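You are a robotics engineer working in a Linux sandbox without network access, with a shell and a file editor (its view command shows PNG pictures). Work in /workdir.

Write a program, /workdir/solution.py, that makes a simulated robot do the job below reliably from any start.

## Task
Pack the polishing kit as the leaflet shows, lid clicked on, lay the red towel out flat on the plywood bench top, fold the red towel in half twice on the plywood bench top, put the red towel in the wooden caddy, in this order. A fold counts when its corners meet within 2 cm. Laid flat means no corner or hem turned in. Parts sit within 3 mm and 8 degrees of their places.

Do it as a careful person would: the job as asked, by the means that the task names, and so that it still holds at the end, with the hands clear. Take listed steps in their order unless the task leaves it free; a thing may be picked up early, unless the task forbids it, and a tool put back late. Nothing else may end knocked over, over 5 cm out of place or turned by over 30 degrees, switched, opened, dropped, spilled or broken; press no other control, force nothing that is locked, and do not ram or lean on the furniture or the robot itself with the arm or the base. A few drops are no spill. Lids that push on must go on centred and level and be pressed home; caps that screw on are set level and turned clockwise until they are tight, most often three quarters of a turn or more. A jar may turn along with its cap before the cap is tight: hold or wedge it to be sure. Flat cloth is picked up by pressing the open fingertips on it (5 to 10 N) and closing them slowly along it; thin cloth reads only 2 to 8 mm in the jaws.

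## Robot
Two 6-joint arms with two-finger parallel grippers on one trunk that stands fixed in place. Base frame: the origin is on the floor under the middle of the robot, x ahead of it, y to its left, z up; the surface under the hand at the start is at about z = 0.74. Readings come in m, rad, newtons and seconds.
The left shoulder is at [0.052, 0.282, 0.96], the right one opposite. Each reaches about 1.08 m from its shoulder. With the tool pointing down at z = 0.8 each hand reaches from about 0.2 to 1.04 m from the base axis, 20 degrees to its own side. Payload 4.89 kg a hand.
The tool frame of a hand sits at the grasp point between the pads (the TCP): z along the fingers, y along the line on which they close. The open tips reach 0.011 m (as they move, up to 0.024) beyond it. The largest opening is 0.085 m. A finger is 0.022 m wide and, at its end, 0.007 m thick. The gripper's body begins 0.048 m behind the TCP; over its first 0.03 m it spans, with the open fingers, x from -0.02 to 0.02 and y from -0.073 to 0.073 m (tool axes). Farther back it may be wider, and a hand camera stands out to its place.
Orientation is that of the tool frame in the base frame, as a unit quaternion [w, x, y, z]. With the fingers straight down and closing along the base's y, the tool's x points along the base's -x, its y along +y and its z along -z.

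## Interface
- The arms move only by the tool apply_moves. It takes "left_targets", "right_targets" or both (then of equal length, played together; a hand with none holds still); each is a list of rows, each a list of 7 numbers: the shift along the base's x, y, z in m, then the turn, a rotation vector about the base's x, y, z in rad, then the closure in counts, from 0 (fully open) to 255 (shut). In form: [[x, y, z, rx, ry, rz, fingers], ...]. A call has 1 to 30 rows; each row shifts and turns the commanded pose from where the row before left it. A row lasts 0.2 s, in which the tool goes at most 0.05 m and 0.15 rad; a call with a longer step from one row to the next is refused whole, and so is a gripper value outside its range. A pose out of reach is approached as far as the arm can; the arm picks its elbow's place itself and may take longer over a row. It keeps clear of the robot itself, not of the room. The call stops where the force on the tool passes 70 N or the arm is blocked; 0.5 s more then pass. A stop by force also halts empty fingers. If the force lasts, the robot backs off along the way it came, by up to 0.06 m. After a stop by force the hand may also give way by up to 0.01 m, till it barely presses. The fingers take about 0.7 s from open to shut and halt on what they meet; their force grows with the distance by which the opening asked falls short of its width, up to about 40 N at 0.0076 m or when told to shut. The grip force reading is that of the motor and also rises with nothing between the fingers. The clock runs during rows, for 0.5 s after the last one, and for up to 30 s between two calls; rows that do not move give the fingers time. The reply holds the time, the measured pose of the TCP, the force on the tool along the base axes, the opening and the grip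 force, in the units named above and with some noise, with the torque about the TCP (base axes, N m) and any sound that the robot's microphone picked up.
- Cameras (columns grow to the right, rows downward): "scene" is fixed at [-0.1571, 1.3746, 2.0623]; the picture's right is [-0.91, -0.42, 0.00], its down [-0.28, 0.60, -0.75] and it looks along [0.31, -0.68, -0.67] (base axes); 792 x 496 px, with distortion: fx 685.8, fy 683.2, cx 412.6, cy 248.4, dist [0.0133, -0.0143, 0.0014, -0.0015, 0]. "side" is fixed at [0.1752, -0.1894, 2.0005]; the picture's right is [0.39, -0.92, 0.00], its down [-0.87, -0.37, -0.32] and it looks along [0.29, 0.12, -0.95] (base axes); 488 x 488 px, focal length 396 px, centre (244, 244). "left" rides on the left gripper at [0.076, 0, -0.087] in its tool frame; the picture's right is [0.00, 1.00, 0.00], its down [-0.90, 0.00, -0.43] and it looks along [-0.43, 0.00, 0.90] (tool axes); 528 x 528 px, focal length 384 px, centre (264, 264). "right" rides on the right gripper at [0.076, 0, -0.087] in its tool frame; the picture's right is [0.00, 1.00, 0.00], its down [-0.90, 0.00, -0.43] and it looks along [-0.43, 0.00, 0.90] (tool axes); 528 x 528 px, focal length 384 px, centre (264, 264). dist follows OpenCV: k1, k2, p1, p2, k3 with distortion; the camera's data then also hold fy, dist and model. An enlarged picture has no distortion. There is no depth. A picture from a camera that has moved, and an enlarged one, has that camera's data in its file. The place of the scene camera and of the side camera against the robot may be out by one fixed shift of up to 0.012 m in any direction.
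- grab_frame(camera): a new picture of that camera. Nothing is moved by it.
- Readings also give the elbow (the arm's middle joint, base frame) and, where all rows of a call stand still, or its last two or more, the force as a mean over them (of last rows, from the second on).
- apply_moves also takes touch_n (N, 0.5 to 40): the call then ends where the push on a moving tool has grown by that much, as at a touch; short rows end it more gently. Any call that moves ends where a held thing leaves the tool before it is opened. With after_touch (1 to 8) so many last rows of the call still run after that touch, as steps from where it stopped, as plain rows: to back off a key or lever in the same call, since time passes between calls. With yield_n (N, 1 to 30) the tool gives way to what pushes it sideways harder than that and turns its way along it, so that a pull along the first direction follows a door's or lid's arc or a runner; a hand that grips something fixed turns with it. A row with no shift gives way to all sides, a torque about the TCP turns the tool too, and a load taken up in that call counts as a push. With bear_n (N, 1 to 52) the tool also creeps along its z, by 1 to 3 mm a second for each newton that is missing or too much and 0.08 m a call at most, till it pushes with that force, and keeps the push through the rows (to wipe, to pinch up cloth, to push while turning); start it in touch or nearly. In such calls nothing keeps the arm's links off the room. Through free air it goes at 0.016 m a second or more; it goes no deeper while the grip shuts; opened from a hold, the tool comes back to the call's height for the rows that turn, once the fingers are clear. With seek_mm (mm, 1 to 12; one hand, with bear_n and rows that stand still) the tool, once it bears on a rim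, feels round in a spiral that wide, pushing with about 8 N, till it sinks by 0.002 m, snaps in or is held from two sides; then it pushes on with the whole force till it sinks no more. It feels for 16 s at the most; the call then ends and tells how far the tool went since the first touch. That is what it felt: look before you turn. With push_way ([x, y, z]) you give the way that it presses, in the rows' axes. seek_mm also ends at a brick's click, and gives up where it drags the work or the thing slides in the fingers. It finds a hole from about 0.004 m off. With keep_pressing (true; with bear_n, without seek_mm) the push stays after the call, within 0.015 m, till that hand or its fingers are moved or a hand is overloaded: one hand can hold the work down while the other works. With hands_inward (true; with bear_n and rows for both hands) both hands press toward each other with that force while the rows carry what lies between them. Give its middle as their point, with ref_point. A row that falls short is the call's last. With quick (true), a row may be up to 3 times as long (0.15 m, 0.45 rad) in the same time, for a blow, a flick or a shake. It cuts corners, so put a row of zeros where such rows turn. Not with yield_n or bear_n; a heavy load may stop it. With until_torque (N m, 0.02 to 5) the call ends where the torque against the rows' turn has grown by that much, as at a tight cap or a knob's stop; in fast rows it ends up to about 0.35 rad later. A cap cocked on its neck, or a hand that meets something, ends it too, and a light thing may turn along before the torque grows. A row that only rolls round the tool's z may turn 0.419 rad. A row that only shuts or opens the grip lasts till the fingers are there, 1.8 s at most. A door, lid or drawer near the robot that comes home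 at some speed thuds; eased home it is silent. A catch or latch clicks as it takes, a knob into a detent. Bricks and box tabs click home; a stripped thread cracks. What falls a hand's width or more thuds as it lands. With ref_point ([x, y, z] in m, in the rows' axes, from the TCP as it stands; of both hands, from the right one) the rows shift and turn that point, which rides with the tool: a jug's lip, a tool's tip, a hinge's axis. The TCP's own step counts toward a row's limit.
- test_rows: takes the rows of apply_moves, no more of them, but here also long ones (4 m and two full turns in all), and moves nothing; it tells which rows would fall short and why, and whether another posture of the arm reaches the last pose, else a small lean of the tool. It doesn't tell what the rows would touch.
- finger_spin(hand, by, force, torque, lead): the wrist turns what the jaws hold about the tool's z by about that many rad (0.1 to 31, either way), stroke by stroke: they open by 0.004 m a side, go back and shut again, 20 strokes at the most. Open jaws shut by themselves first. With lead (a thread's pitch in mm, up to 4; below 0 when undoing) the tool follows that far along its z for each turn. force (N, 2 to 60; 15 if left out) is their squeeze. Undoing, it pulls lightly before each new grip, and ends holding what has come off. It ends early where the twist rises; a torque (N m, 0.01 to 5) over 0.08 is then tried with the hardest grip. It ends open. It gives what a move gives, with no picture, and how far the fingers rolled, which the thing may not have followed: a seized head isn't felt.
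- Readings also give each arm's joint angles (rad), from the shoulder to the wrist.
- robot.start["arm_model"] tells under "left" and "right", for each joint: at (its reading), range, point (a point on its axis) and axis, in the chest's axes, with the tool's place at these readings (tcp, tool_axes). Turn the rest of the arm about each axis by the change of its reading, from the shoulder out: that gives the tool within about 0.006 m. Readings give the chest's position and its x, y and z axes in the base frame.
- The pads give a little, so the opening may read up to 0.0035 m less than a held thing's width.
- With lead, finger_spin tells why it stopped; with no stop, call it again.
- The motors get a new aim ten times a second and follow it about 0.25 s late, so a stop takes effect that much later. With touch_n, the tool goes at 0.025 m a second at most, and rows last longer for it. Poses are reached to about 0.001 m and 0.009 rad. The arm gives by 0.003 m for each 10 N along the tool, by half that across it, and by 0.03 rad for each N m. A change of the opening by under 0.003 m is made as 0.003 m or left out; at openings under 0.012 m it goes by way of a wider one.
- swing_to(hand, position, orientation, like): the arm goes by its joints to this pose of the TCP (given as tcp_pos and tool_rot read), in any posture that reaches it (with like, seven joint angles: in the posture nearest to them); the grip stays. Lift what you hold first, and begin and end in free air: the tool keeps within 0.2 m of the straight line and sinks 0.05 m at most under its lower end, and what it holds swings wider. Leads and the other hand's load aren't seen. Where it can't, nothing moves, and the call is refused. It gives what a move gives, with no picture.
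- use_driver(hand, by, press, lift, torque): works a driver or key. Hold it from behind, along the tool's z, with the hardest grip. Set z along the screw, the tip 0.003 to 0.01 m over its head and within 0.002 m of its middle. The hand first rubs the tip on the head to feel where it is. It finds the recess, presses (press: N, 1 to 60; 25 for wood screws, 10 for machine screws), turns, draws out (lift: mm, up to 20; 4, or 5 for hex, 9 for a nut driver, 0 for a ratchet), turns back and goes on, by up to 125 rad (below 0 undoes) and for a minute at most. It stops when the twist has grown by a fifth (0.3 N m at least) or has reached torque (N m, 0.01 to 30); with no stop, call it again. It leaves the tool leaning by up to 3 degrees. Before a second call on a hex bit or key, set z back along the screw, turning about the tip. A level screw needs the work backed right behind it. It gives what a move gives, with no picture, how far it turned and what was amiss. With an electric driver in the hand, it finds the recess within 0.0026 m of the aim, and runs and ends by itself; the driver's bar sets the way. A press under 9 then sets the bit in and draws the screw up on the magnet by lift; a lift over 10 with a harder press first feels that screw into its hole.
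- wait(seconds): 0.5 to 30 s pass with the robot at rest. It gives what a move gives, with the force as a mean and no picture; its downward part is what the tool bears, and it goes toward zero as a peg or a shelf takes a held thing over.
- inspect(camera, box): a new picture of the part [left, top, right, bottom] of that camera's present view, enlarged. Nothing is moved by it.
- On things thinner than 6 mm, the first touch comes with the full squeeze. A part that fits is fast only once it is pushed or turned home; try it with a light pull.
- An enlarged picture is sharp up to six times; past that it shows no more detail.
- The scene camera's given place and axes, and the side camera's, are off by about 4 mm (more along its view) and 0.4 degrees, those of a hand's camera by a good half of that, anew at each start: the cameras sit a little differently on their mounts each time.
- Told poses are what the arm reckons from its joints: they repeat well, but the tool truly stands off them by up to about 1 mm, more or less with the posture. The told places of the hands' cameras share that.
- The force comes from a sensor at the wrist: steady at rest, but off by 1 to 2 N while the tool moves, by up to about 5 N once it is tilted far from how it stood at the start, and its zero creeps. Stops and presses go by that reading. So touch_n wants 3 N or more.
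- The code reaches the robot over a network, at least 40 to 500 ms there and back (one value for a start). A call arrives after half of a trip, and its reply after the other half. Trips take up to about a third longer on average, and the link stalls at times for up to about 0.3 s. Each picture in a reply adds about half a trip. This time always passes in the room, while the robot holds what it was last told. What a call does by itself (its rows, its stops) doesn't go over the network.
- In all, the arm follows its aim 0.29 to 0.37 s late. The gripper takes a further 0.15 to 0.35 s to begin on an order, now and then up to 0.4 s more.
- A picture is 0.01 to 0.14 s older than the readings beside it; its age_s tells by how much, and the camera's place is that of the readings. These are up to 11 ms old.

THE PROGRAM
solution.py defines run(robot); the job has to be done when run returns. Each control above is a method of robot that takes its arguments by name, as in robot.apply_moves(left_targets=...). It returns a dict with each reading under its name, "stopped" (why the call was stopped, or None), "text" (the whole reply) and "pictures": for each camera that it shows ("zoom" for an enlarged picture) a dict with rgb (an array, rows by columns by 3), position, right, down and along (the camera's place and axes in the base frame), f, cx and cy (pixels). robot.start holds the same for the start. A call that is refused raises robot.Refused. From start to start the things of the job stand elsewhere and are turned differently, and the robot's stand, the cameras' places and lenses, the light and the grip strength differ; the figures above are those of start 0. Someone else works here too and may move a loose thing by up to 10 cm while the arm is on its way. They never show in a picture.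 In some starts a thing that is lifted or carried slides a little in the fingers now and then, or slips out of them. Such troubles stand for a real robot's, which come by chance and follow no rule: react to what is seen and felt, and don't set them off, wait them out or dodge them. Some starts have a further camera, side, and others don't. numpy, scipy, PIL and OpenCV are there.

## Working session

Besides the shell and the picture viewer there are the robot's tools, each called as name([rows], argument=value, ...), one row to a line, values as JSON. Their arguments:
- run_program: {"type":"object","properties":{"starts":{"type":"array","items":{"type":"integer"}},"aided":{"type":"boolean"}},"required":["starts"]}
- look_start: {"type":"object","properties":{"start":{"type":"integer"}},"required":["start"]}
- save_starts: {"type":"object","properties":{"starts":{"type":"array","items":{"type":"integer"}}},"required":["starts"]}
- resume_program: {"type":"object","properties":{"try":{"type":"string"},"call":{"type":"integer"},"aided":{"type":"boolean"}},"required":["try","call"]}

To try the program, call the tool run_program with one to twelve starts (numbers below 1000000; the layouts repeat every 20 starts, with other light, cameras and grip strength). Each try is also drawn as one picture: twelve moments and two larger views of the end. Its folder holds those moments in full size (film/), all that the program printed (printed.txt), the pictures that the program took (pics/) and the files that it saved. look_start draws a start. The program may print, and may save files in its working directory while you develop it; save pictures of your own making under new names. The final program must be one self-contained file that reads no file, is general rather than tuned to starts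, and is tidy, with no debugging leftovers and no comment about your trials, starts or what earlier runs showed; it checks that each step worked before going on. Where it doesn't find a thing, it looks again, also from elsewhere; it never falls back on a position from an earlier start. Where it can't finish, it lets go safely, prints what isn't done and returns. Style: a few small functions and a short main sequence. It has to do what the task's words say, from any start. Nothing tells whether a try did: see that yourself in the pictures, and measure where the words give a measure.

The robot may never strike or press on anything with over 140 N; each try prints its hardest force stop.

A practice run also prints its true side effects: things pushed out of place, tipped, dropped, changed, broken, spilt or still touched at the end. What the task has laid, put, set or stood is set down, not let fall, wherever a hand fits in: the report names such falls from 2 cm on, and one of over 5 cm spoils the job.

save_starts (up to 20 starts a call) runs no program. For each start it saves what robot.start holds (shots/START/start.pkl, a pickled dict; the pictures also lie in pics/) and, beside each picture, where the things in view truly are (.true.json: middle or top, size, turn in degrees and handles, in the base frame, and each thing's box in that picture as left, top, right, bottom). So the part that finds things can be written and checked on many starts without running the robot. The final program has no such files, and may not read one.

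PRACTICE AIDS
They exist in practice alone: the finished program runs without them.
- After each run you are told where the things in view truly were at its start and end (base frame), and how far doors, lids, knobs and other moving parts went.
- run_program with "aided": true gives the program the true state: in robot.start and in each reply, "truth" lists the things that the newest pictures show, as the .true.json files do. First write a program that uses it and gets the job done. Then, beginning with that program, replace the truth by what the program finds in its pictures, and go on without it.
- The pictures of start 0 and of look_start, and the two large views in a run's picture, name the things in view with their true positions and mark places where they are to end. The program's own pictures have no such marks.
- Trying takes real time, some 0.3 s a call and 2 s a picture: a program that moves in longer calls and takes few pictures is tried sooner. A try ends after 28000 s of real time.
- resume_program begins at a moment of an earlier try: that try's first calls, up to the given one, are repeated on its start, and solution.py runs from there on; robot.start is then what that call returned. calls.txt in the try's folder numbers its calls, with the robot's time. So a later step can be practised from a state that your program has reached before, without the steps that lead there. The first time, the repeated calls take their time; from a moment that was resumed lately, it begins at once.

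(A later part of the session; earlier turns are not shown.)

```bash
cd /workdir && wc -l src/*.py && cat src/e_fold.py && cat src/f_main.py && cat dev.sh final.sh exp.py
```

```text
  279 src/a_motion.py
  244 src/b_vision.py
  371 src/c_kit.py
  244 src/d_towel.py
  245 src/e_fold.py
   42 src/f_main.py
 1425 total
# ---------------------------------------------------------------- folding

OVERHANG = 0.021                            # much more, and the hem hangs down
FALL = 0.0175                               # how far beyond the fingertips a hem lands
CREEP = 0.003                               # carrying draws the upper half this far back from the corners
TILTS = (1.0, 0.9, 0.8, 0.7, 0.6, 0.5)
# the lower fingertip's distance from the bench's edge, its height, and the opening, as the jaws shut on a hem
CLOSING = [(0.011, -0.013, 0.06), (0.005, 0.004, 0.03), (0.004, 0.004, 0.012), (0.004, 0.004, 0)]


def corners_of(outline):
    """The corners of a four-sided outline that lies about square to the bench: [near, far][right, left]."""
    middle, *halves = box_of(outline)
    ahead, aside = sorted(halves, key=lambda half: -abs(unit(half)[0]))
    axes = np.array([ahead * np.sign(ahead[0]), aside * np.sign(aside[1])])
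    local = (outline - middle) @ np.linalg.inv(axes)
    sides = [[np.polyfit(*local[(sign * local[:, axis] > 0.6) & (abs(local[:, 1 - axis]) < 0.8)][:, [1 - axis, axis]].T, 1)
              for sign in (-1, 1)] for axis in (0, 1)]
    return middle + np.array([[np.linalg.solve([[1, -end[0]], [-side[0], 1]], [end[1], side[1]])
                               for side in sides[1]] for end in sides[0]]) @ axes


def find_front(view, outline, guess):
    """The x of the bench's near edge on both sides of the towel."""
    cell, corner = 0.0005, np.array([guess - 0.03, outline[:, 1].min() - 0.05])
    size = (120, int((np.ptp(outline[:, 1]) + 0.1) / cell))
    warmth = view.chart(view.tint[..., 1] + view.tint[..., 2], corner, size, cell)
    profile = np.median(np.c_[warmth[:, :80], warmth[:, -80:]], axis=1)
    return corner[0] + cell * ndimage.gaussian_filter1d(np.exp(profile), 2, order=1).argmax()


def tilted(point, yaw, lean, tilt, width=0.0):
    """The pose with the fingertips about this point and the hand then tipped to point forward."""
    turn = Rotation.from_rotvec([0, -tilt, 0]) * Rotation.from_euler("ZY", (yaw, lean))
    return posed(point, (0, 0, tip_reach(width)), turn.as_euler("ZYX"))


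def see_folded(job, folds):
    """The corners of the towel, which must lie as the neat rectangle that so many folds give."""
    size = TOWEL / np.array([(1, 1), (1, 2), (2, 2)][folds])
    outline, view = see_towel(job, RIGHT, job.room.home() - 0.02 * AHEAD, size[0] + 0.06)
    tw('FOLDS %d' % folds, outline)  #D
    sides = 2 * np.linalg.norm(box_of(outline)[1:], axis=1)
    if np.abs(sides - size).max() > 0.025 or area_of(outline) < 0.88 * sides.prod():
        raise Trouble("the towel does not lie neatly")
    if not folds:
        job.room.front = find_front(view, outline, job.room.front)
        note('front', np.array([job.room.front - job.true_front]))  #D
    return corners_of(outline)


def shove(job, spot, goal, turn):
    """Slide and turn the towel under the open fingertips of the right hand."""
    drag(job, {RIGHT: [posed(at(xy, 0.004), (0, 0, tip_reach(OPEN)), (yaw, 0, 0))
                       for xy, yaw in [(spot, -turn / 2), (goal, turn / 2)]]}, OPEN, 8)


def slide_out(job, corners, length):
    """Slide the towel until its near side stands out over the bench's edge; give its corners.

    That side droops, so its place is reckoned from the far one. The cloth is always drawn, never pushed.
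    """
    goal = np.array([job.room.front - OVERHANG + 0.003 * job.room.setbacks + length, job.room.home()[1]])
    for _ in range(4):
        near, far = corners
        if (np.abs(far.mean(axis=0) - goal) < (0.003, 0.015)).all() and np.ptp(far[:, 0]) < 0.006:
            return corners
        side = unit(far[1] - far[0])
        inward = far[:, 0].mean() > goal[0]
        back = length - 0.065 if inward else 0.06
        shove(job, far.mean(axis=0) + back * across(side), goal - (back + 0.002 * inward) * AHEAD, np.arcsin(side[0]))
        outline, _ = see_towel(job, RIGHT, goal - length / 2 * AHEAD, length + 0.03)
        corners = corners_of(outline)
        tw('slid', outline); note('overhang', job.room.front + length - corners[1, :, 0], 'true', (job.true_front - np.sort(true_corners()[:, 0])).clip(-0.1))  #D
    raise Trouble("the towel does not slide to the bench's edge")


def scoop(room, y, out, angles, tilt):
    """Poses that bring one finger under the hem that stands so far out at this y, and raise it between the jaws."""
    low = max(0.016 - OPEN * np.sin(tilt), -0.04)
    stations = [(0, 0.07, OPEN, 0), (out + 0.012, 0.03, OPEN, tilt), (out + 0.012, low, OPEN, tilt), (0.005, low, OPEN, tilt),
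                *[(*station, tilt) for station in CLOSING]]
    return [tilted(at((room.front - back + width / 2 * np.cos(tip), y), height + width / 2 * np.sin(tip)), *angles, tip, width)
            for back, height, width, tip in stations]


def take_hem(job, paths, layers):
    """Scoop up the hem and grip it by its faces."""
    arms = job.arms
    arms.travel({hand: poses[0] for hand, poses in paths.items()}, 0.1, width=OPEN)
    arms.lead({hand: poses[1:4] for hand, poses in paths.items()}, step=0.015, rest=1)
    for stage, (_, _, width) in enumerate(CLOSING, 4):
        for _ in range(3):
            if arms.move({hand: [poses[stage]] for hand, poses in paths.items()}, step=0.006, width=width):
                break
    rel('shut', job)  #D
    if not all(0.5 * layers * LAYER < arms.width(hand) < layers * LAYER + 0.0025 for hand in paths):
        arms.jaws(list(paths), 0.03, rows=2)
        arms.move({hand: poses[1::-1] for hand, poses in paths.items()}, step=0.012)
        raise Trouble("the hem does not lie flat between the fingers")


def arc(start, goal, angles, tilt, back):
    """Poses that carry the hem, which is held at the start, over to the goal; the hand tips from `tilt` to `back`."""
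    top = np.linalg.norm(goal - start) / 2 - 0.025
    return [tilted(at(start + share * (goal - start), 0.014 + height * top), *angles, tip) for share, height, tip in
            [(0.02, 0.1, tilt), (0.4, 0.92, 0.2), (0.5, 1, 0), (0.6, 0.92, 0), (0.82, 0.42, back), (0.92, 0.18, back),
             (0.96, 0.1, back), (1, 0, back)]]


def corner_shift(view, corner, side):
    """How far the towel's far corner on this side lies from where it is expected; zero if it does not show."""
    cell, half, free = 0.0005, 24, 36
    chart = view.chart(view.shares["towel"], corner - (half + free) * cell, (2 * (half + free) + 1,) * 2, cell, 0.002)
    rows, columns = np.indices((2 * half + 1,) * 2) - half
    cloth = (rows < 0) & (side * columns < 0)
    score, where = peak(cv2.matchTemplate(chart, np.float32(cloth / cloth.sum() - 3 * ~cloth / (~cloth).sum()), cv2.TM_CCORR))
    note("corner", float(score), (where - free) * cell)  #D
    return (where - free) * cell * (score > 0.6)


def plan_fold(job, corners):
    """For each hand, the poses that take up its near corner and those that lay it on the far one."""
    room, (near, far) = job.room, corners
    apart = near[1, 1] - near[0, 1] - 0.04
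    starts = {hand: np.array([room.front - 0.004, near[:, 1].mean() + SIDE[hand] * apart / 2]) for hand in HANDS}
    goals = {hand: far.mean(axis=0) + SIDE[hand] * apart / 2 * unit(far[1] - far[0]) - FALL * AHEAD for hand in HANDS}
    wide = apart > 0.2
    for back, tilt, leans in product((-0.3, 0), TILTS, [(0, 0), (0.3, 0)] if wide else [(-0.3, -0.3), (-0.1, -0.5)]):
        angles = {hand: (-SIDE[hand] * np.pi / 2, lean) for hand, lean in zip(HANDS, leans)}
        taking = {hand: scoop(room, starts[hand][1], OVERHANG, angles[hand], tilt) for hand in HANDS}
        laying = {hand: arc(starts[hand], goals[hand], angles[hand], tilt, back) for hand in HANDS}
        if (min(room.clearance(hand, pose, 0.02) for hand in HANDS for pose in laying[hand]) > 0
                and job.arms.reaches({hand: taking[hand] + laying[hand] for hand in HANDS})):
            note('fold', back, tilt, leans)  #D
            return taking, laying
    raise Trouble("the towel lies out of reach")


def fold(job, folds):
    """Carry the near side of the towel, which has so many folds as yet, over onto the far one."""
    corners = slide_out(job, see_folded(job, folds), TOWEL)
    taking, laying = plan_fold(job, corners)
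    job.arms.park(RIGHT)
    mark(job)  #D
    take_hem(job, taking, 2 ** folds)
    job.arms.lead({hand: poses[:-2] for hand, poses in laying.items()}, step=0.012, rest=2)
    shifts = {hand: corner_shift(job.look(hand), corner, SIDE[hand]) for hand, corner in zip((RIGHT, LEFT), corners[1])}
    note("true", *(true_corners()[job.ref[1][2:], :2] - corners[1]))  #D
    sideways = (shifts[LEFT][1] + shifts[RIGHT][1]) / 2 + CREEP * folds
    job.arms.lead({hand: [shifted(pose, [shifts[hand][0], sideways, 0]) for pose in poses[-2:]]
                   for hand, poses in laying.items()}, step=0.012, rest=1)
    rel('down', job)  #D
    sweep_off(job, HANDS, AHEAD)
    job.arms.move({hand: [shifted(job.arms.pose(hand), [0, 0.06 * SIDE[hand], 0.05])] for hand in HANDS})
    job.arms.park(*HANDS)


def turn_towel(job, folds, angle):
    """Turn the folded towel on the bench."""
    shove(job, see_folded(job, folds).mean(axis=(0, 1)), job.room.home(), angle)


def sweep_off(job, hands, way):
    """Let go of a hem, moving on so that it falls forward."""
    arms = job.arms
    arms.jaws(hands, 0.014, rows=2)
    arms.move({hand: [shifted(arms.pose(hand), np.r_[0.013 * way, 0.013])] for hand in hands}, step=0.006, width=0.04)
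    arms.move({hand: [shifted(arms.pose(hand), np.r_[0.01 * way, 0.04])] for hand in hands}, step=0.01)


# ---------------------------------------------------------------- stowing

PEAK = 0.028                                # how far the four corners stand out over the bench's edge
SLING = 0.2                                 # how far the folded towel hangs below the fingertips


def slide_corners_out(job):
    """Slide the folded towel, which lies with its four corners toward the robot, out to the edge; give their y."""
    middle = job.room.home()
    goal = np.array([job.room.front - PEAK + 0.003 * job.room.setbacks, middle[1]])
    for _ in range(5):
        outline, _ = see_towel(job, RIGHT, middle, 0.27)
        near, _, _, far = sorted(corners_of(outline).reshape(4, 2), key=lambda corner: corner[0])
        way, middle = unit(far - near), goal + DIAGONAL / 4 * AHEAD
        tw('FOLDS 2', outline); note("diamond", near - goal, way)  #D
        if (np.abs(near - goal) < (0.003, 0.015)).all() and abs(way[1]) < 0.08:
            return near[1]
        shove(job, near + 0.1 * way, goal + 0.1 * AHEAD, -bearing(way))
    raise Trouble("the towel does not slide to the bench's edge")


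def rate_layings(room):
    """Ways of laying the towel along a diagonal of the tray: (worth, angles for taking it, poses, direction)."""
    stations = [(-0.135, SLING + 0.04), (-0.125, SLING + 0.003), (-0.1, SLING - 0.008), (-0.07, SLING - 0.033),
                (0.04, 0.06), (0.078, 0.014)]
    for quarter, sense, lean, tilt in product(range(-4, 5), (-1, 1), LEANS, (0.3, 0.15, 0, -0.15, -0.3)):
        yaw = room.caddy[2] + (quarter + 0.5) * np.pi / 2
        way = sense * across(heading(yaw))
        if abs(yaw) < 2.2:
            turn = Rotation.from_rotvec(tilt * np.r_[across(way), 0]) * Rotation.from_euler("ZY", (yaw, lean))
            poses = [posed(at(from_caddy(room.caddy, TRAY) + ahead * way, TRAY_FLOOR + height), (0, 0, tip_reach(0.0)),
                           turn.as_euler("ZYX")) for ahead, height in stations]
            past_parts = way @ across(heading(room.caddy[2])) < 0
            worth = (min(0.015, *(room.clearance(RIGHT, pose, 0.03) for pose in poses)) - 0.004 * past_parts
                     - 0.02 * abs(lean) - 0.01 * abs(tilt - 0.3) - 0.001 * abs(yaw - sense * np.pi / 2))
            yield worth, (sense * np.pi / 2, lean), poses, way


def plan_laying(job):
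    for worth, angles, poses, way in sorted(rate_layings(job.room), key=lambda option: -option[0])[:40]:
        if job.arms.reaches({RIGHT: [shifted(poses[0], 0.06 * UP), *poses]}):
            note('stow', float(worth), way, poses[-1][3:])  #D
            return angles, poses, way
    raise Trouble("the caddy's tray is out of reach")


def stow(job):
    """Take the folded towel by its four corners and lay it in the caddy's tray."""
    arms, room = job.arms, job.room
    spot = np.array([room.front - 0.004, slide_corners_out(job)])
    mark(job)  #D
    survey(job)
    angles, laying, way = plan_laying(job)
    scoops = {tilt: {RIGHT: scoop(room, spot[1], PEAK, angles, tilt)} for tilt in TILTS}
    tilt = next((tilt for tilt in TILTS if arms.reaches(scoops[tilt])), TILTS[-1])
    take_hem(job, scoops[tilt], 4)
    arms.lead({RIGHT: [tilted(at(spot + ahead * AHEAD, height), *angles, tip) for ahead, height, tip in
                       [(0.005, 0.025, tilt), (0.1, 0.16, 0.2), (0.16, SLING + 0.03, 0), (0.16, SLING + 0.1, 0)]]},
              step=0.015)
    rel('hang %.1f' % tilt, job)  #D
    arms.lead({RIGHT: [shifted(laying[0], 0.06 * UP), laying[0]]}, step=0.02, rest=4)
    snap(job)  #D
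    arms.lead({RIGHT: laying[1:]}, step=0.012)
    sweep_off(job, [RIGHT], way)


def check_tray(job):
    """Make sure that the towel lies folded within the tray."""
    outline = outline_in(look_down(job, RIGHT, from_caddy(job.room.caddy, TRAY), 0.26), 0.008)
    tw('TRAY', outline); note(to_caddy(job.room.caddy, true_corners()[:, :2].mean(axis=0)))  #D
    if outline is None or np.abs(to_caddy(job.room.caddy, outline) - TRAY).max() > 0.12:
        raise Trouble("the towel does not lie within the tray")
    if abs(area_of(outline) / TOWEL ** 2 - 0.26) > 0.03:
        raise Trouble("the towel has not stayed folded")


# ---------------------------------------------------------------- the job

def persist(job, step, *details):
    """Do a step on the towel; after a mishap, let go and begin it again."""
    for job.room.setbacks in range(3):
        try:
            return step(job, *details)
        except Trouble as trouble:
            if job.room.setbacks == 2:
                raise
            print("Trying again:", trouble)
            clear_hands(job)


def clear_hands(job):
    """Set down what the hands hold of the towel, and take them out of the way."""
    arms = job.arms
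    holding = [hand for hand in HANDS if 0.0006 < arms.width(hand) < 0.012 and arms.asked[hand] == 0]
    if holding:
        arms.move({hand: [np.r_[max(arms.pose(hand)[0], job.room.front + 0.05), arms.pose(hand)[1], BENCH + 0.07,
                                arms.pose(hand)[3:]]] for hand in holding}, step=0.012, touch_n=8)
        arms.jaws(holding, 0.04, rows=4)
    arms.park(*HANDS)


def run(robot):
    job = Job(robot)
    begin(job)  #D
    steps = [("pack the kit", lambda: pack_kit(job)),
             ("lay the towel flat", lambda: persist(job, spread)),
             ("fold the towel", lambda: (persist(job, fold, 0), persist(job, turn_towel, 1, np.pi / 2))),
             ("fold it again", lambda: (persist(job, fold, 1), persist(job, turn_towel, 2, 0.75 * np.pi))),
             ("put it in the caddy", lambda: (persist(job, stow), check_tray(job)))]
    for done, (_, step) in enumerate(steps):
        try:
            step()
        except (Trouble, robot.Refused) as trouble:
            print(f"Stopped: {trouble}. Not done: " + "; ".join(name for name, _ in steps[done:]))
            break
    clear_hands(job)
#!/bin/bash
cd /workdir; cat src/[a-y]_*.py devlib.py ${1:-exp.py} > solution.py; python -m pyflakes solution.py 2>/dev/null; python -c "import ast;ast.parse(open('solution.py').read())"
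#!/bin/bash
cd /workdir; python - <<'P'
import glob
parts=[''.join(l for l in open(f) if not l.rstrip().endswith('#D')).strip('\n') for f in sorted(glob.glob('src/[a-y]_*.py'))]
open('solution.py','w').write('\n\n\n'.join(parts)+'\n')
P
python -c "import ast;ast.parse(open('solution.py').read())"; wc -l solution.py
def begin(job):
    tr=job.robot.start.get('truth'); b=thing(tr,'plywood bench top','top') if tr else None
    job.true_front=b['top'][0]-0.35 if b else 0
main=run
def run(robot):
    import re
    main(Spy(robot))
    L=open('log.txt').read().split('\n')
    builtins.print('spreads',sum('spread' in l for l in L),'slides',sum(' slid open' in l for l in L),'gaps',*[re.search(r'(FOLDS \d|TRAY)',l).group()[-1]+':'+re.search(r'GAP (\d+)',l).group(1) for l in L if re.search('(FOLDS [12]|TRAY).*GAP',l)])
```

```bash
cd /workdir && cat src/a_motion.py src/b_vision.py
```

```text
"""Pack the polishing kit, spread the red towel, fold it twice and lay it in the caddy.

A pose is [x, y, z, yaw, pitch, roll] of a TCP in the base frame; at zero angles the fingers point
down and close along y. Lengths are in metres, angles in radians.
"""
from dataclasses import dataclass, field
from itertools import product

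import cv2
import numpy as np
from scipy import ndimage
from scipy.optimize import least_squares
from scipy.spatial.transform import Rotation

LEFT, RIGHT = HANDS = ("left", "right")
SIDE, OTHER = {LEFT: 1, RIGHT: -1}, {LEFT: RIGHT, RIGHT: LEFT}
DOWN = Rotation.from_quat([0, 1, 0, 0])
UP = np.array([0.0, 0.0, 1.0])
AHEAD, ASIDE = np.eye(2)
BENCH = 0.74
OPEN = 0.085
LENS = np.array([0.076, 0.0, -0.087])       # hand camera, in the tool frame
PARKED = {LEFT: (0.36, 0.46, 1.05, 0, 0, 0), RIGHT: (0.40, -0.30, 1.05, 0, 0, 0)}


class Trouble(Exception):
    """A step did not work."""


# ---------------------------------------------------------------- geometry

def unit(v):
    return np.asarray(v, float) / np.linalg.norm(v)


def across(v):
    """The level vector a quarter turn to the left of v."""
    return np.array([-v[1], v[0]])


def heading(angle):
    return np.array([np.cos(angle), np.sin(angle)])


def bearing(v):
    return np.arctan2(v[1], v[0])


def at(xy, height=0.0):
    """The point at this height over the bench."""
    return np.array([xy[0], xy[1], BENCH + height])


def attitude(angles):
    return Rotation.from_euler("ZYX", angles) * DOWN


def posed(point, offset, angles):
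    """The pose that brings a point of the tool frame (offset) to a point of the base frame."""
    return np.r_[point - attitude(angles).apply(np.array(offset, float)), angles]


def shifted(pose, shift):
    return np.r_[pose[:3] + shift, pose[3:]]


def steps_along(poses):
    """The shift and the turn from each pose to the next."""
    turns = attitude(poses[:, 3:])
    return np.c_[np.diff(poses[:, :3], axis=0), (turns[1:] * turns[:-1].inv()).as_rotvec()]


def tip_reach(width):
    """How far the fingertips stand beyond the TCP at this opening."""
    return np.sqrt(0.0575 ** 2 - (width / 2 - 0.0055) ** 2) - 0.033


def arm_balls(hand, pose):
    """Spare reach of the arm at this pose, and balls (x, y, z, radius) that cover wrist and forearm."""
    along = attitude(pose[3:]).apply(UP)
    shoulder = np.array([0.06, 0.42 * SIDE[hand], 0.96])
    third = pose[:3] - 0.242 * along
    span = third - shoulder
    swing = bearing(span) + SIDE[hand] * np.arcsin(min(1, 0.134 / np.hypot(*span[:2])))
    normal = np.r_[across(heading(swing)), 0]
    back = -unit(np.cross(along, normal))
    second = third + 0.1 * back
    first = second + 0.134 * SIDE[hand] * normal
    stretch = np.linalg.norm(first - shoulder)
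    elbow = (shoulder + first) / 2 + np.sqrt(max(0, 0.167 - stretch ** 2 / 4)) * np.cross(unit(first - shoulder), normal)
    centres = [third, second + 0.02 * back, first + 0.015 * SIDE[hand] * normal, *np.linspace(first, elbow, 5)[1:]]
    return 0.817 - stretch, np.c_[centres, [0.06] * 7]


# ---------------------------------------------------------------- motion

class Arms:
    """Moves the hands along waypoints, always starting from where they are measured to be."""

    def __init__(self, robot):
        self.robot = robot
        self.now = robot.start
        self.clicked = False
        self.asked = {hand: OPEN if self.width(hand) > 0.08 else 0.0 for hand in HANDS}

    def pose(self, hand):
        turn = Rotation.from_quat(np.roll(self.now[hand + "_tool_rot"], -1))
        return np.r_[self.now[hand + "_tcp_pos"], (turn * DOWN.inv()).as_euler("ZYX")]

    def width(self, hand):
        return self.now[hand + "_grip_width"]

    def force(self, hand):
        return np.array(self.now[hand + "_force"])

    def send(self, steps, widths, **options):
        """Play steps and openings for each hand; tell whether all of them ran."""
        rows = {hand + "_targets": np.c_[steps[hand], 255 * (1 - np.array(widths[hand]) / OPEN)].tolist()
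                for hand in steps}
        for first in range(0, len(next(iter(rows.values()))), 30):
            chunk = {name: part[first:first + 30] for name, part in rows.items()}
            self.now = self.robot.apply_moves(**chunk, **options)
            self.clicked |= any(line.startswith("heard") and ("snap" in line or "click" in line)
                                for line in self.now["text"].splitlines())
            if self.now["stopped"]:
                return False
        return True

    def move(self, paths, step=0.04, width=None, rest=0, **options):
        """Lead the hands together through their waypoints, at most `step` a row."""
        tracks = {hand: [self.pose(hand)] for hand in paths}
        for goals in zip(*paths.values()):
            legs = [np.array(goal, float) - tracks[hand][-1] for hand, goal in zip(paths, goals)]
            count = 1 + int(max(max(np.linalg.norm(leg[:3]) / step,
                                    np.abs(leg[3:]).sum() / min(0.14, 6 * step + 0.02)) for leg in legs))
            for hand, leg in zip(paths, legs):
                tracks[hand] += list(tracks[hand][-1] + np.outer(np.arange(1, count + 1) / count, leg))
        steps, widths = {}, {}
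        for hand, track in tracks.items():
            steps[hand] = steps_along(np.array(track + track[-1:] * rest))
            if width is not None:
                self.asked[hand] = width
            widths[hand] = [self.asked[hand]] * len(steps[hand])
        return self.send(steps, widths, **options)

    def lead(self, paths, **options):
        """Move, and make sure that the hands get there."""
        if not self.move(paths, **options) or not self.stand_at({hand: path[-1] for hand, path in paths.items()}):
            note("miss", *[self.pose(hand)[:3] - poses[-1][:3] for hand, poses in paths.items()], [l[:130] for l in self.now["text"].splitlines() if "short" in l])  #D
            raise Trouble(self.now["stopped"] or "a hand does not get to its place")

    def stand_at(self, poses):
        return all(np.linalg.norm(self.pose(hand)[:3] - pose[:3]) < 0.007 for hand, pose in poses.items())

    def reaches(self, paths):
        """Whether the arms can get through these waypoints."""
        rows = {}
        for hand, path in paths.items():
            steps = steps_along(np.array([self.pose(hand), *path]))
            rows[hand + "_targets"] = np.c_[steps, np.zeros(len(steps))].tolist()
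        return "short" not in self.robot.test_rows(**rows)["text"]

    def go(self, hand, *waypoints, **options):
        return self.move({hand: waypoints}, **options)

    def settle(self, hand, pose):
        """Correct the last fraction of a millimetre; tell whether the pose is reached."""
        for _ in range(3):
            if np.linalg.norm(self.pose(hand)[:2] - pose[:2]) < 0.0004:
                break
            self.go(hand, pose, step=0.01, rest=1)
        return np.linalg.norm(self.pose(hand)[:3] - pose[:3]) < 0.003

    def jaws(self, hands, width, rows=1, **options):
        """Change the opening evenly over some rows while the hands stand still."""
        widths = {hand: np.linspace(self.asked[hand], width, rows + 1)[1:] for hand in hands}
        self.asked.update(dict.fromkeys(hands, width))
        return self.send({hand: np.zeros((rows, 6)) for hand in hands}, widths, **options)

    def raise_by(self, hands, height, **options):
        return self.move({hand: [shifted(self.pose(hand), height * UP)] for hand in hands}, **options)

    def travel(self, goals, over=0.12, **options):
        """Rise until the TCPs are `over` the bench, cross, and come down to the goals."""
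        paths = {}
        for hand, goal in goals.items():
            ends = [self.pose(hand), np.array(goal, float)]
            paths[hand] = [shifted(end, max(0, BENCH + over - end[2]) * UP) for end in ends] + ends[1:]
        there = self.move(paths, **options) and self.stand_at(goals)
        if not there: note("travel", [l[:150] for l in self.now["text"].splitlines() if "short" in l])  #D
        return there

    def park(self, *hands):
        if not self.stand_at({hand: PARKED[hand] for hand in hands}):
            self.travel({hand: PARKED[hand] for hand in hands}, 0.15, width=OPEN)


# ---------------------------------------------------------------- keeping clear

CADDY_HALF = np.array([0.118, 0.155])
CADDY_TOP, BLOCK_TOP, SOCKET_FLOOR, TRAY_FLOOR = 0.030, 0.027, 0.012, 0.005
BLOCK_EDGE, SOCKET_ROW = 0.075, 0.112       # across the caddy, from its middle
TRAY = (0.0, -0.037)


def to_caddy(caddy, xy):
    along = heading(caddy[2])
    return (xy - caddy[:2]) @ np.c_[along, across(along)]


def from_caddy(caddy, xy):
    along = heading(caddy[2])
    return caddy[:2] + np.asarray(xy) @ np.array([along, across(along)])


def hand_balls(pose, width):
    """Balls (x, y, z, radius) that cover fingers, gripper and camera; the fingertips come first."""
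    half, tip = width / 2, tip_reach(width)
    balls = [(x, side * y, z, radius) for x, y, z, radius in [
        (-0.008, half + 0.004, tip - 0.004, 0.004), (0.008, half + 0.004, tip - 0.004, 0.004),
        (0, half + 0.004, tip - 0.022, 0.011), (0, half + 0.012, tip - 0.045, 0.016),
        (0, 0.05, -0.065, 0.024)] for side in (-1, 1)]
    balls = np.array(balls + [(0, 0, -0.07, 0.025), (0, 0, -0.12, 0.045), (0.085, 0, -0.1, 0.03)])
    return np.c_[pose[:3] + attitude(pose[3:]).apply(balls[:, :3]), balls[:, 3]]


@dataclass
class Room:
    """What has been seen of the surroundings."""
    front: float = 0.3                      # x of the bench's near edge
    wall: float = -0.58                     # y of the bench's right edge, where the wall begins
    leaflet: float = 0.8                    # x of the leaflet's foot
    caddy: np.ndarray = None                # x, y, yaw
    places: dict = field(default_factory=dict)      # for each part, its foot and its axis
    towel: list = field(default_factory=list)       # points that the towel covers
    setbacks: int = 0                       # after each one, the hand looks and reaches a little differently

    def level(self, xy):
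        """The height of what a thing at this place rests on."""
        if self.caddy is None or (np.abs(local := to_caddy(self.caddy, xy[:2])) > CADDY_HALF).any():
            return 0.0
        return BLOCK_TOP if local[1] > BLOCK_EDGE else TRAY_FLOOR

    def home(self):
        """Where the flat towel's middle is in good reach of both hands and clear of the caddy."""
        corners = from_caddy(self.caddy, CADDY_HALF * list(product((-1, 1), repeat=2)))
        return np.array([self.front + 0.2, max(0.04, corners[:, 1].max() + 0.2)])

    def obstacles(self, points, ignore=()):
        """For each low obstacle, the points' level distance from it and their height over it."""
        local = to_caddy(self.caddy, points[:, :2])
        outside = (np.abs(local) - CADDY_HALF).max(axis=1)
        inside = np.minimum(-outside - 0.008, BLOCK_EDGE - local[:, 1])
        found = [] if "caddy" in ignore else [(np.maximum(outside, inside), points[:, 2] - BENCH - CADDY_TOP)]
        for part, (foot, axis) in self.places.items():
            if part not in ignore:
                along = np.clip((points[:, :2] - foot[:2]) @ axis[:2], 0, part.height)
                aside = np.linalg.norm(points[:, :2] - foot[:2] - np.outer(along, axis[:2]), axis=1)
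                top = foot[2] + (part.height if axis[2] > 0.5 else part.radius)
                found.append((aside - part.radius, points[:, 2] - top))
        return found

    def clearance(self, hand, pose, width, ignore=()):
        """The least room left to hand and wrist at this pose; spare reach counts as room too."""
        spare, arm = arm_balls(hand, pose)
        balls = np.r_[hand_balls(pose, width), arm]
        x, y, z, radius = balls.T
        gaps = [y - self.wall, 0.8 * (self.leaflet - x) + 0.58 * (z - BENCH), np.where(radius > 0.02, z - BENCH, 1)]
        gaps += [np.maximum(aside, above) for aside, above in self.obstacles(balls, ignore)]
        return min(spare - 0.005, (np.array(gaps) - radius).min())

    def best_pose(self, hand, options, width, ignore=(), enough=0.02):
        """Of (pose, cost) options, the cheapest one that leaves room; and its worth."""
        worths = [min(self.clearance(hand, pose, width, ignore), enough) - cost for pose, cost in options]
        best = np.argmax([worth + 0.002 * np.sin(self.setbacks * (pose[3] + 1))
                          for worth, (pose, _) in zip(worths, options)])
        return options[best][0], worths[best]


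# ---------------------------------------------------------------- seeing

# log(red/green), log(green/blue) and log(green), each less that of the bench top: middle, spread
COLOURS = {
    "wood": ((0.01, 0.0, -0.15), (0.04, 0.07, 0.40)),
    "pale": ((-0.06, -0.09, 0.10), (0.03, 0.05, 0.25)),
    "tray": ((0.21, 0.0, -0.40), (0.06, 0.09, 0.30)),
    "towel": ((0.60, -0.27, -0.65), (0.20, 0.07, 0.45)),
    "yellow": ((0.04, 0.55, 0.0), (0.08, 0.16, 0.30)),
    "grey": ((-0.15, -0.28, 0.15), (0.05, 0.07, 0.35)),
    "black": ((-0.13, -0.28, -1.15), (0.09, 0.12, 0.45)),
    "red": ((0.52, 0.13, -1.00), (0.12, 0.12, 0.30)),
    "brown": ((0.27, 0.16, -1.10), (0.08, 0.12, 0.25)),
    "green": ((-0.33, 0.04, -0.90), (0.14, 0.09, 0.30)),
}


class View:
    """A picture of a hand camera; `mount` is the camera's shift and turn from its told place."""

    def __init__(self, picture, mount=np.zeros(6)):
        self.picture = picture
        self.remount(mount)
        light = np.log(cv2.GaussianBlur(picture["rgb"].astype(np.float32), (0, 0), 0.7) + 4)
        tint = np.dstack([light[..., 0] - light[..., 1], light[..., 1] - light[..., 2], light[..., 1]])
        wood = (abs(tint[..., 0] - 0.13) < 0.13) & (abs(tint[..., 1] - 0.32) < 0.12) & (tint[..., 2] > 3.9)
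        self.tint = tint - (np.median(tint[wood], axis=0) if wood.any() else np.float32([0.13, 0.31, 5.0]))
        odds = {name: (1 + (((self.tint - middle) / spread) ** 2).sum(axis=2) / 8) ** -6
                for name, (middle, spread) in COLOURS.items()}
        total = sum(odds.values())
        self.shares = {name: (odd / total).astype(np.float32) for name, odd in odds.items()}
        lacquer = cv2.GaussianBlur(self.shares["red"], (0, 0), 8) > 0.15    # its gloss and its shade count too
        self.shares["red"] += lacquer * (self.shares["towel"] + self.shares["brown"])
        self.shares["pale"] += self.shares["grey"]

    def remount(self, mount):
        axes = np.array([self.picture[name] for name in ("right", "down", "along")])
        self.place = self.picture["position"] + mount[:3] @ axes
        self.axes = Rotation.from_rotvec(mount[3:]).as_matrix() @ axes
        self.centre = np.array([self.picture["cx"], self.picture["cy"]]) - 0.5

    def pixel(self, points):
        seen = (points - self.place) @ self.axes.T
        return self.centre + self.picture["f"] * seen[..., :2] / np.maximum(seen[..., 2:], 0.01)

    def point(self, pixel, z):
        """Where the ray of a pixel meets the level z."""
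        ray = np.r_[(pixel - self.centre) / self.picture["f"], 1] @ self.axes
        return self.place + ray * (z - self.place[2]) / ray[2]

    def sample(self, image, points):
        where = self.pixel(points).astype(np.float32)
        return cv2.remap(image, where[..., 0], where[..., 1], cv2.INTER_LINEAR)

    def chart(self, image, corner, size, cell, height=0.0):
        """The image laid out on a level grid, rows along x and columns along y."""
        grid = np.moveaxis(np.indices(size), 0, -1) * cell + corner
        return self.sample(image, np.dstack([grid, np.full(size, BENCH + height)]))


def peak(scores, blur=1.0):
    """The highest score and its (row, column), to a fraction of a cell."""
    scores = np.pad(cv2.GaussianBlur(scores, (0, 0), blur), 1, mode="edge")
    row, column = np.array(np.unravel_index(scores[1:-1, 1:-1].argmax(), np.subtract(scores.shape, 2))) + 1
    lines = scores[row - 1:row + 2, column], scores[row, column - 1:column + 2]
    fine = [(c - a) / (2 * (2 * b - a - c) + 1e-9) for a, b, c in lines]
    return scores[row, column], np.array([row, column]) - 1 + fine


# ---------------------------------------------------------------- the kit

@dataclass(eq=False)
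class Part:
    name: str
    profile: list           # (height, radius, colour of the band below), from the foot up
    key: str                # the colour that gives it away
    sure: float             # the match from which on it counts as found
    grip: float             # height of the fingertips over its foot when it is held
    socket: float           # its socket's place along the caddy

    def __post_init__(self):
        self.radius, self.height = self.profile[0][1], self.profile[-1][0]


TIN = Part("wax tin", [(0, .026, None), (.02, .026, "green"), (.03, .026, None), (.03, .0245, None),
                       (.03, 0, "yellow")], "yellow", 0.55, 0.020, -0.0765)
LID = Part("tin lid", [(0, .028, None), (.01, .028, None), (.01, .0275, None), (.01, 0, "grey")],
           "grey", 0.55, 0.002, -0.0765)
BRUSH = Part("brush", [(0, .017, None), (.002, .016, None), (.017, .016, "red"), (.031, .0135, "red"),
                       (.042, .0155, "red"), (.066, .018, None), (.072, .016, "pale")], "red", 0.4, 0.026, -0.0135)
PHIAL = Part("phial", [(0, .014, None), (.0175, .014, "brown"), (.044, .014, None), (.0495, .014, "brown"),
                       (.058, .0095, "brown"), (.072, .0095, "black")], "black", 0.3, 0.026, 0.0415)
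STICK = Part("wax stick", [(0, .011, None), (.05, .011, "yellow")], "yellow", 0.55, 0.026, 0.0895)
KIT = [TIN, LID, BRUSH, PHIAL, STICK]
CHAMFER = 0.00125


def stencils(view, part, foot, axis, sunk):
    """For each colour of the part, weights that favour it where it would show and not round about."""
    side = unit(np.cross(axis, [0.3, 0.5, 0.01]))
    turns = np.linspace(0, 2 * np.pi, 32)
    circle = np.outer(np.cos(turns), side) + np.outer(np.sin(turns), np.cross(axis, side))
    rings = np.array([view.pixel(foot + max(height, sunk) * axis + radius * circle)
                      for height, radius, _ in part.profile])
    rim = int(np.clip(0.25 * np.ptp(rings[0], axis=0).max(), 2, 12))
    corner = np.floor(rings.min(axis=(0, 1))) - rim
    size = np.minimum(rings.max(axis=(0, 1)) - corner + rim + 1, 600).astype(int)
    drawing = np.zeros(size[::-1], np.uint8)
    colours = [colour or (None if axis[2] > 0.5 else "pale") for _, _, colour in part.profile]
    for band in range(1, len(rings))[::1 if (view.place - foot) @ axis > 0 else -1]:
        hull = cv2.convexHull(np.int32(16 * (rings[band - 1:band + 1] - corner).reshape(-1, 2)))
        cv2.fillConvexPoly(drawing, hull, 1 + colours.index(colours[band]), shift=4)
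    shown = {colour: drawing == 1 + colours.index(colour) for colour in colours[1:] if colour}
    trust = dict.fromkeys(shown, 1) | {"pale": 0.25 if axis[2] > 0.5 else 0.6}      # bristles turn grey in the shade
    area = max(sum(trust[colour] * shown[colour].sum() for colour in shown), 0.3 * np.count_nonzero(drawing), 1)
    return corner, size, {
        colour: np.float32((2 * mask - (ndimage.distance_transform_edt(~mask) <= rim)) * trust[colour] / area)
        for colour, mask in shown.items()}


def fit_part(view, part, foot, axis=UP, reach=12, rounds=3, sunk=0.0):
    """Shift the part on its level until it matches the picture best: (score up to 1, foot)."""
    for _ in range(rounds):
        corner, size, weights = stencils(view, part, foot, axis, sunk)
        crop = np.c_[np.eye(2), reach - corner]
        score, shift = peak(sum(
            cv2.matchTemplate(cv2.warpAffine(view.shares[colour], crop, tuple(size + 2 * reach)), weight, cv2.TM_CCORR)
            for colour, weight in weights.items()))
        middle = foot + axis * part.height / 2
        foot = foot + view.point(view.pixel(middle) + shift[::-1] - reach, middle[2]) - middle
    return score, foot


def fit_lying(view, part, middle, angles=np.arange(0, 6.2, 0.39)):
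    """The best match of the part on its side, near this middle and one of these directions: (score, foot, axis)."""
    def lying(angle, middle, reach):
        axis = np.r_[heading(angle), 0]
        score, foot = fit_part(view, part, middle - axis * part.height / 2, axis, reach, rounds=1)
        return score, angle, foot + axis * part.height / 2

    reach = int(0.025 * view.picture["f"] / np.linalg.norm(middle - view.place))
    score, angle, middle = max(lying(angle, middle, reach) for angle in angles)
    for step in (0.13, 0.04):
        score, angle, middle = max(lying(angle + turn * step, middle, 8) for turn in range(-2, 3))
    axis = np.r_[heading(angle), 0]
    return score, middle - axis * part.height / 2, axis


def spots(view, colour, height):
    """The middles of the patches of a colour, taken to lie at this height."""
    _, _, stats, middles = cv2.connectedComponentsWithStats(np.uint8(view.shares[colour] > 0.5))
    return [view.point(middle, BENCH + height) for middle, stat in zip(middles[1:], stats[1:])
            if 25 < stat[4] < 30000]


def find_caddy(view, packed):
    """The caddy by its brown tray and walls, its dark empty sockets and the tin in it: (score, [x, y, yaw])."""
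    cell, corner, size = 0.003, np.array([0.2, -0.9]), (320, 380)
    brown = view.chart(view.shares["tray"], corner, size, cell, BLOCK_TOP)
    dark = view.chart(np.clip(-view.tint[..., 2], 0, 0.8), corner, size, cell, BLOCK_TOP)
    tin = view.chart(view.shares[LID.key if LID in packed else TIN.key], corner, size, cell, SOCKET_FLOOR + TIN.height)
    grid = (np.moveaxis(np.indices((141, 141)), 0, -1) - 70) * cell

    def contrast(chart, inside, outside):
        return cv2.matchTemplate(chart, np.float32(inside / inside.sum() - outside / outside.sum()), cv2.TM_CCORR)

    def match(yaw):
        local = to_caddy(np.array([0, 0, yaw]), grid)
        beyond = (np.abs(local) - CADDY_HALF).max(axis=2)
        block = (local[..., 1] > BLOCK_EDGE) & (beyond < -0.008)
        scores = contrast(brown, (beyond < 0) & ~block, block | (abs(beyond - 0.014) < 0.008))
        for part in (TIN, BRUSH, PHIAL, STICK):
            rim = np.linalg.norm(local - [part.socket, SOCKET_ROW], axis=2) - part.radius - CHAMFER
            if part not in packed:
                scores += 0.25 * contrast(dark, abs(rim + 0.004) < 0.004, abs(rim - 0.004) < 0.004)
            elif part is TIN:
                scores += 0.35 * contrast(tin, rim < -0.002, abs(rim - 0.008) < 0.006)
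        score, where = peak(scores)
        return score, (*(corner + (where + 70) * cell), yaw)

    yaw = max(map(match, np.arange(-np.pi, np.pi, 0.08)))[1][2]
    score, caddy = max(map(match, yaw + np.arange(-0.06, 0.061, 0.01)))
    return score, np.array(caddy)


def caddy_stays(view, caddy):
    """Whether the socket block still shows where it was, with brown wood on both sides."""
    along = np.linspace(-0.105, 0.105, 60)
    agreement = []
    for row, height, brown in [(0.06, TRAY_FLOOR, 1), (0.081, BLOCK_TOP, 0), (0.143, BLOCK_TOP, 0),
                               (0.151, CADDY_TOP, 1)]:
        points = np.c_[from_caddy(caddy, np.c_[along, [row] * 60]), [BENCH + height] * 60]
        shown = (np.abs(view.pixel(points) - [264, 130]) < [255, 125]).all(axis=1)
        share = view.sample(view.shares["tray"] + view.shares["brown"], points[None])[0]
        agreement += list(np.abs(share - brown)[shown] < 0.5)
    return len(agreement) < 20 or np.mean(agreement) > 0.65


def fit_socket(view, part, guess, reach=0.012):
    """The rim of a part's socket near the guess: (share of the rim that shows, middle)."""
    cell, radius = 0.0002, part.radius + CHAMFER
    half, free = int(radius / cell) + 6, int(reach / cell)
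    corner = guess - (half + free) * cell
    chart = view.chart(view.tint[..., 2].copy(), corner, (2 * (half + free) + 1,) * 2, cell, BLOCK_TOP)
    slope = np.dstack(np.gradient(cv2.GaussianBlur(chart, (0, 0), 1.2)))
    slope /= np.linalg.norm(slope, axis=2, keepdims=True) + 0.004
    grid = (np.moveaxis(np.indices((2 * half + 1,) * 2), 0, -1) - half) * cell
    span = np.linalg.norm(grid, axis=2, keepdims=True) + 1e-9
    ring = np.exp(-0.5 * ((span - radius) / 0.0003) ** 2)
    score, where = peak(cv2.matchTemplate(slope, np.float32(ring * grid / span / ring.sum()), cv2.TM_CCORR))
    return score, corner + (where + half) * cell


def find_edges(view, room):
    """Note the bench's near and right edges and the leaflet's foot, as far as they show."""
    cell, corner, size = 0.004, np.array([0.2, -0.9]), (240, 280)
    seen = view.chart(np.ones(view.tint.shape[:2], np.float32), corner, size, cell) > 0.99
    grey = view.chart(view.shares["grey"] + view.shares["black"], corner, size, cell) > 0.5
    top = ndimage.binary_opening(seen & ~grey, iterations=3)
    pieces, _ = ndimage.label(top)
    top = ndimage.binary_fill_holes(pieces == np.bincount(pieces[top]).argmax())
    near, right = top.argmax(axis=0), top.argmax(axis=1)
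    room.front = corner[0] + cell * (2 + np.percentile(near[top.any(axis=0)], 40))
    first = int((room.front - corner[0]) / cell)
    room.wall = corner[1] + cell * (2 + np.percentile(right[first + 5:first + 50], 60))
    paper = view.chart(view.shares["grey"], corner, size, cell)[first + 80:first + 135, 100:200] > 0.5
    rows = np.flatnonzero(paper.mean(axis=1) > 0.25)
    room.leaflet = corner[0] + cell * (first + 80 + (rows[0] if len(rows) else 35))


def calibrate(sightings):
    """The camera mounting that brings together the sightings (view, pixel, z) of one point."""
    def errors(guess):
        misses = [guess[:6] / [0.0025, 0.0025, 0.003, 0.004, 0.004, 0.004]]
        for view, pixel, z in sightings:
            view.remount(guess[:6])
            point = view.point(pixel, z)
            misses.append((point[:2] - guess[6:]) / (0.003 * np.linalg.norm(point - view.place)))
        return np.concatenate(misses)

    view, pixel, z = sightings[-1]
    return least_squares(errors, np.r_[np.zeros(6), view.point(pixel, z)[:2]], x_scale=0.001).x[:6]
```

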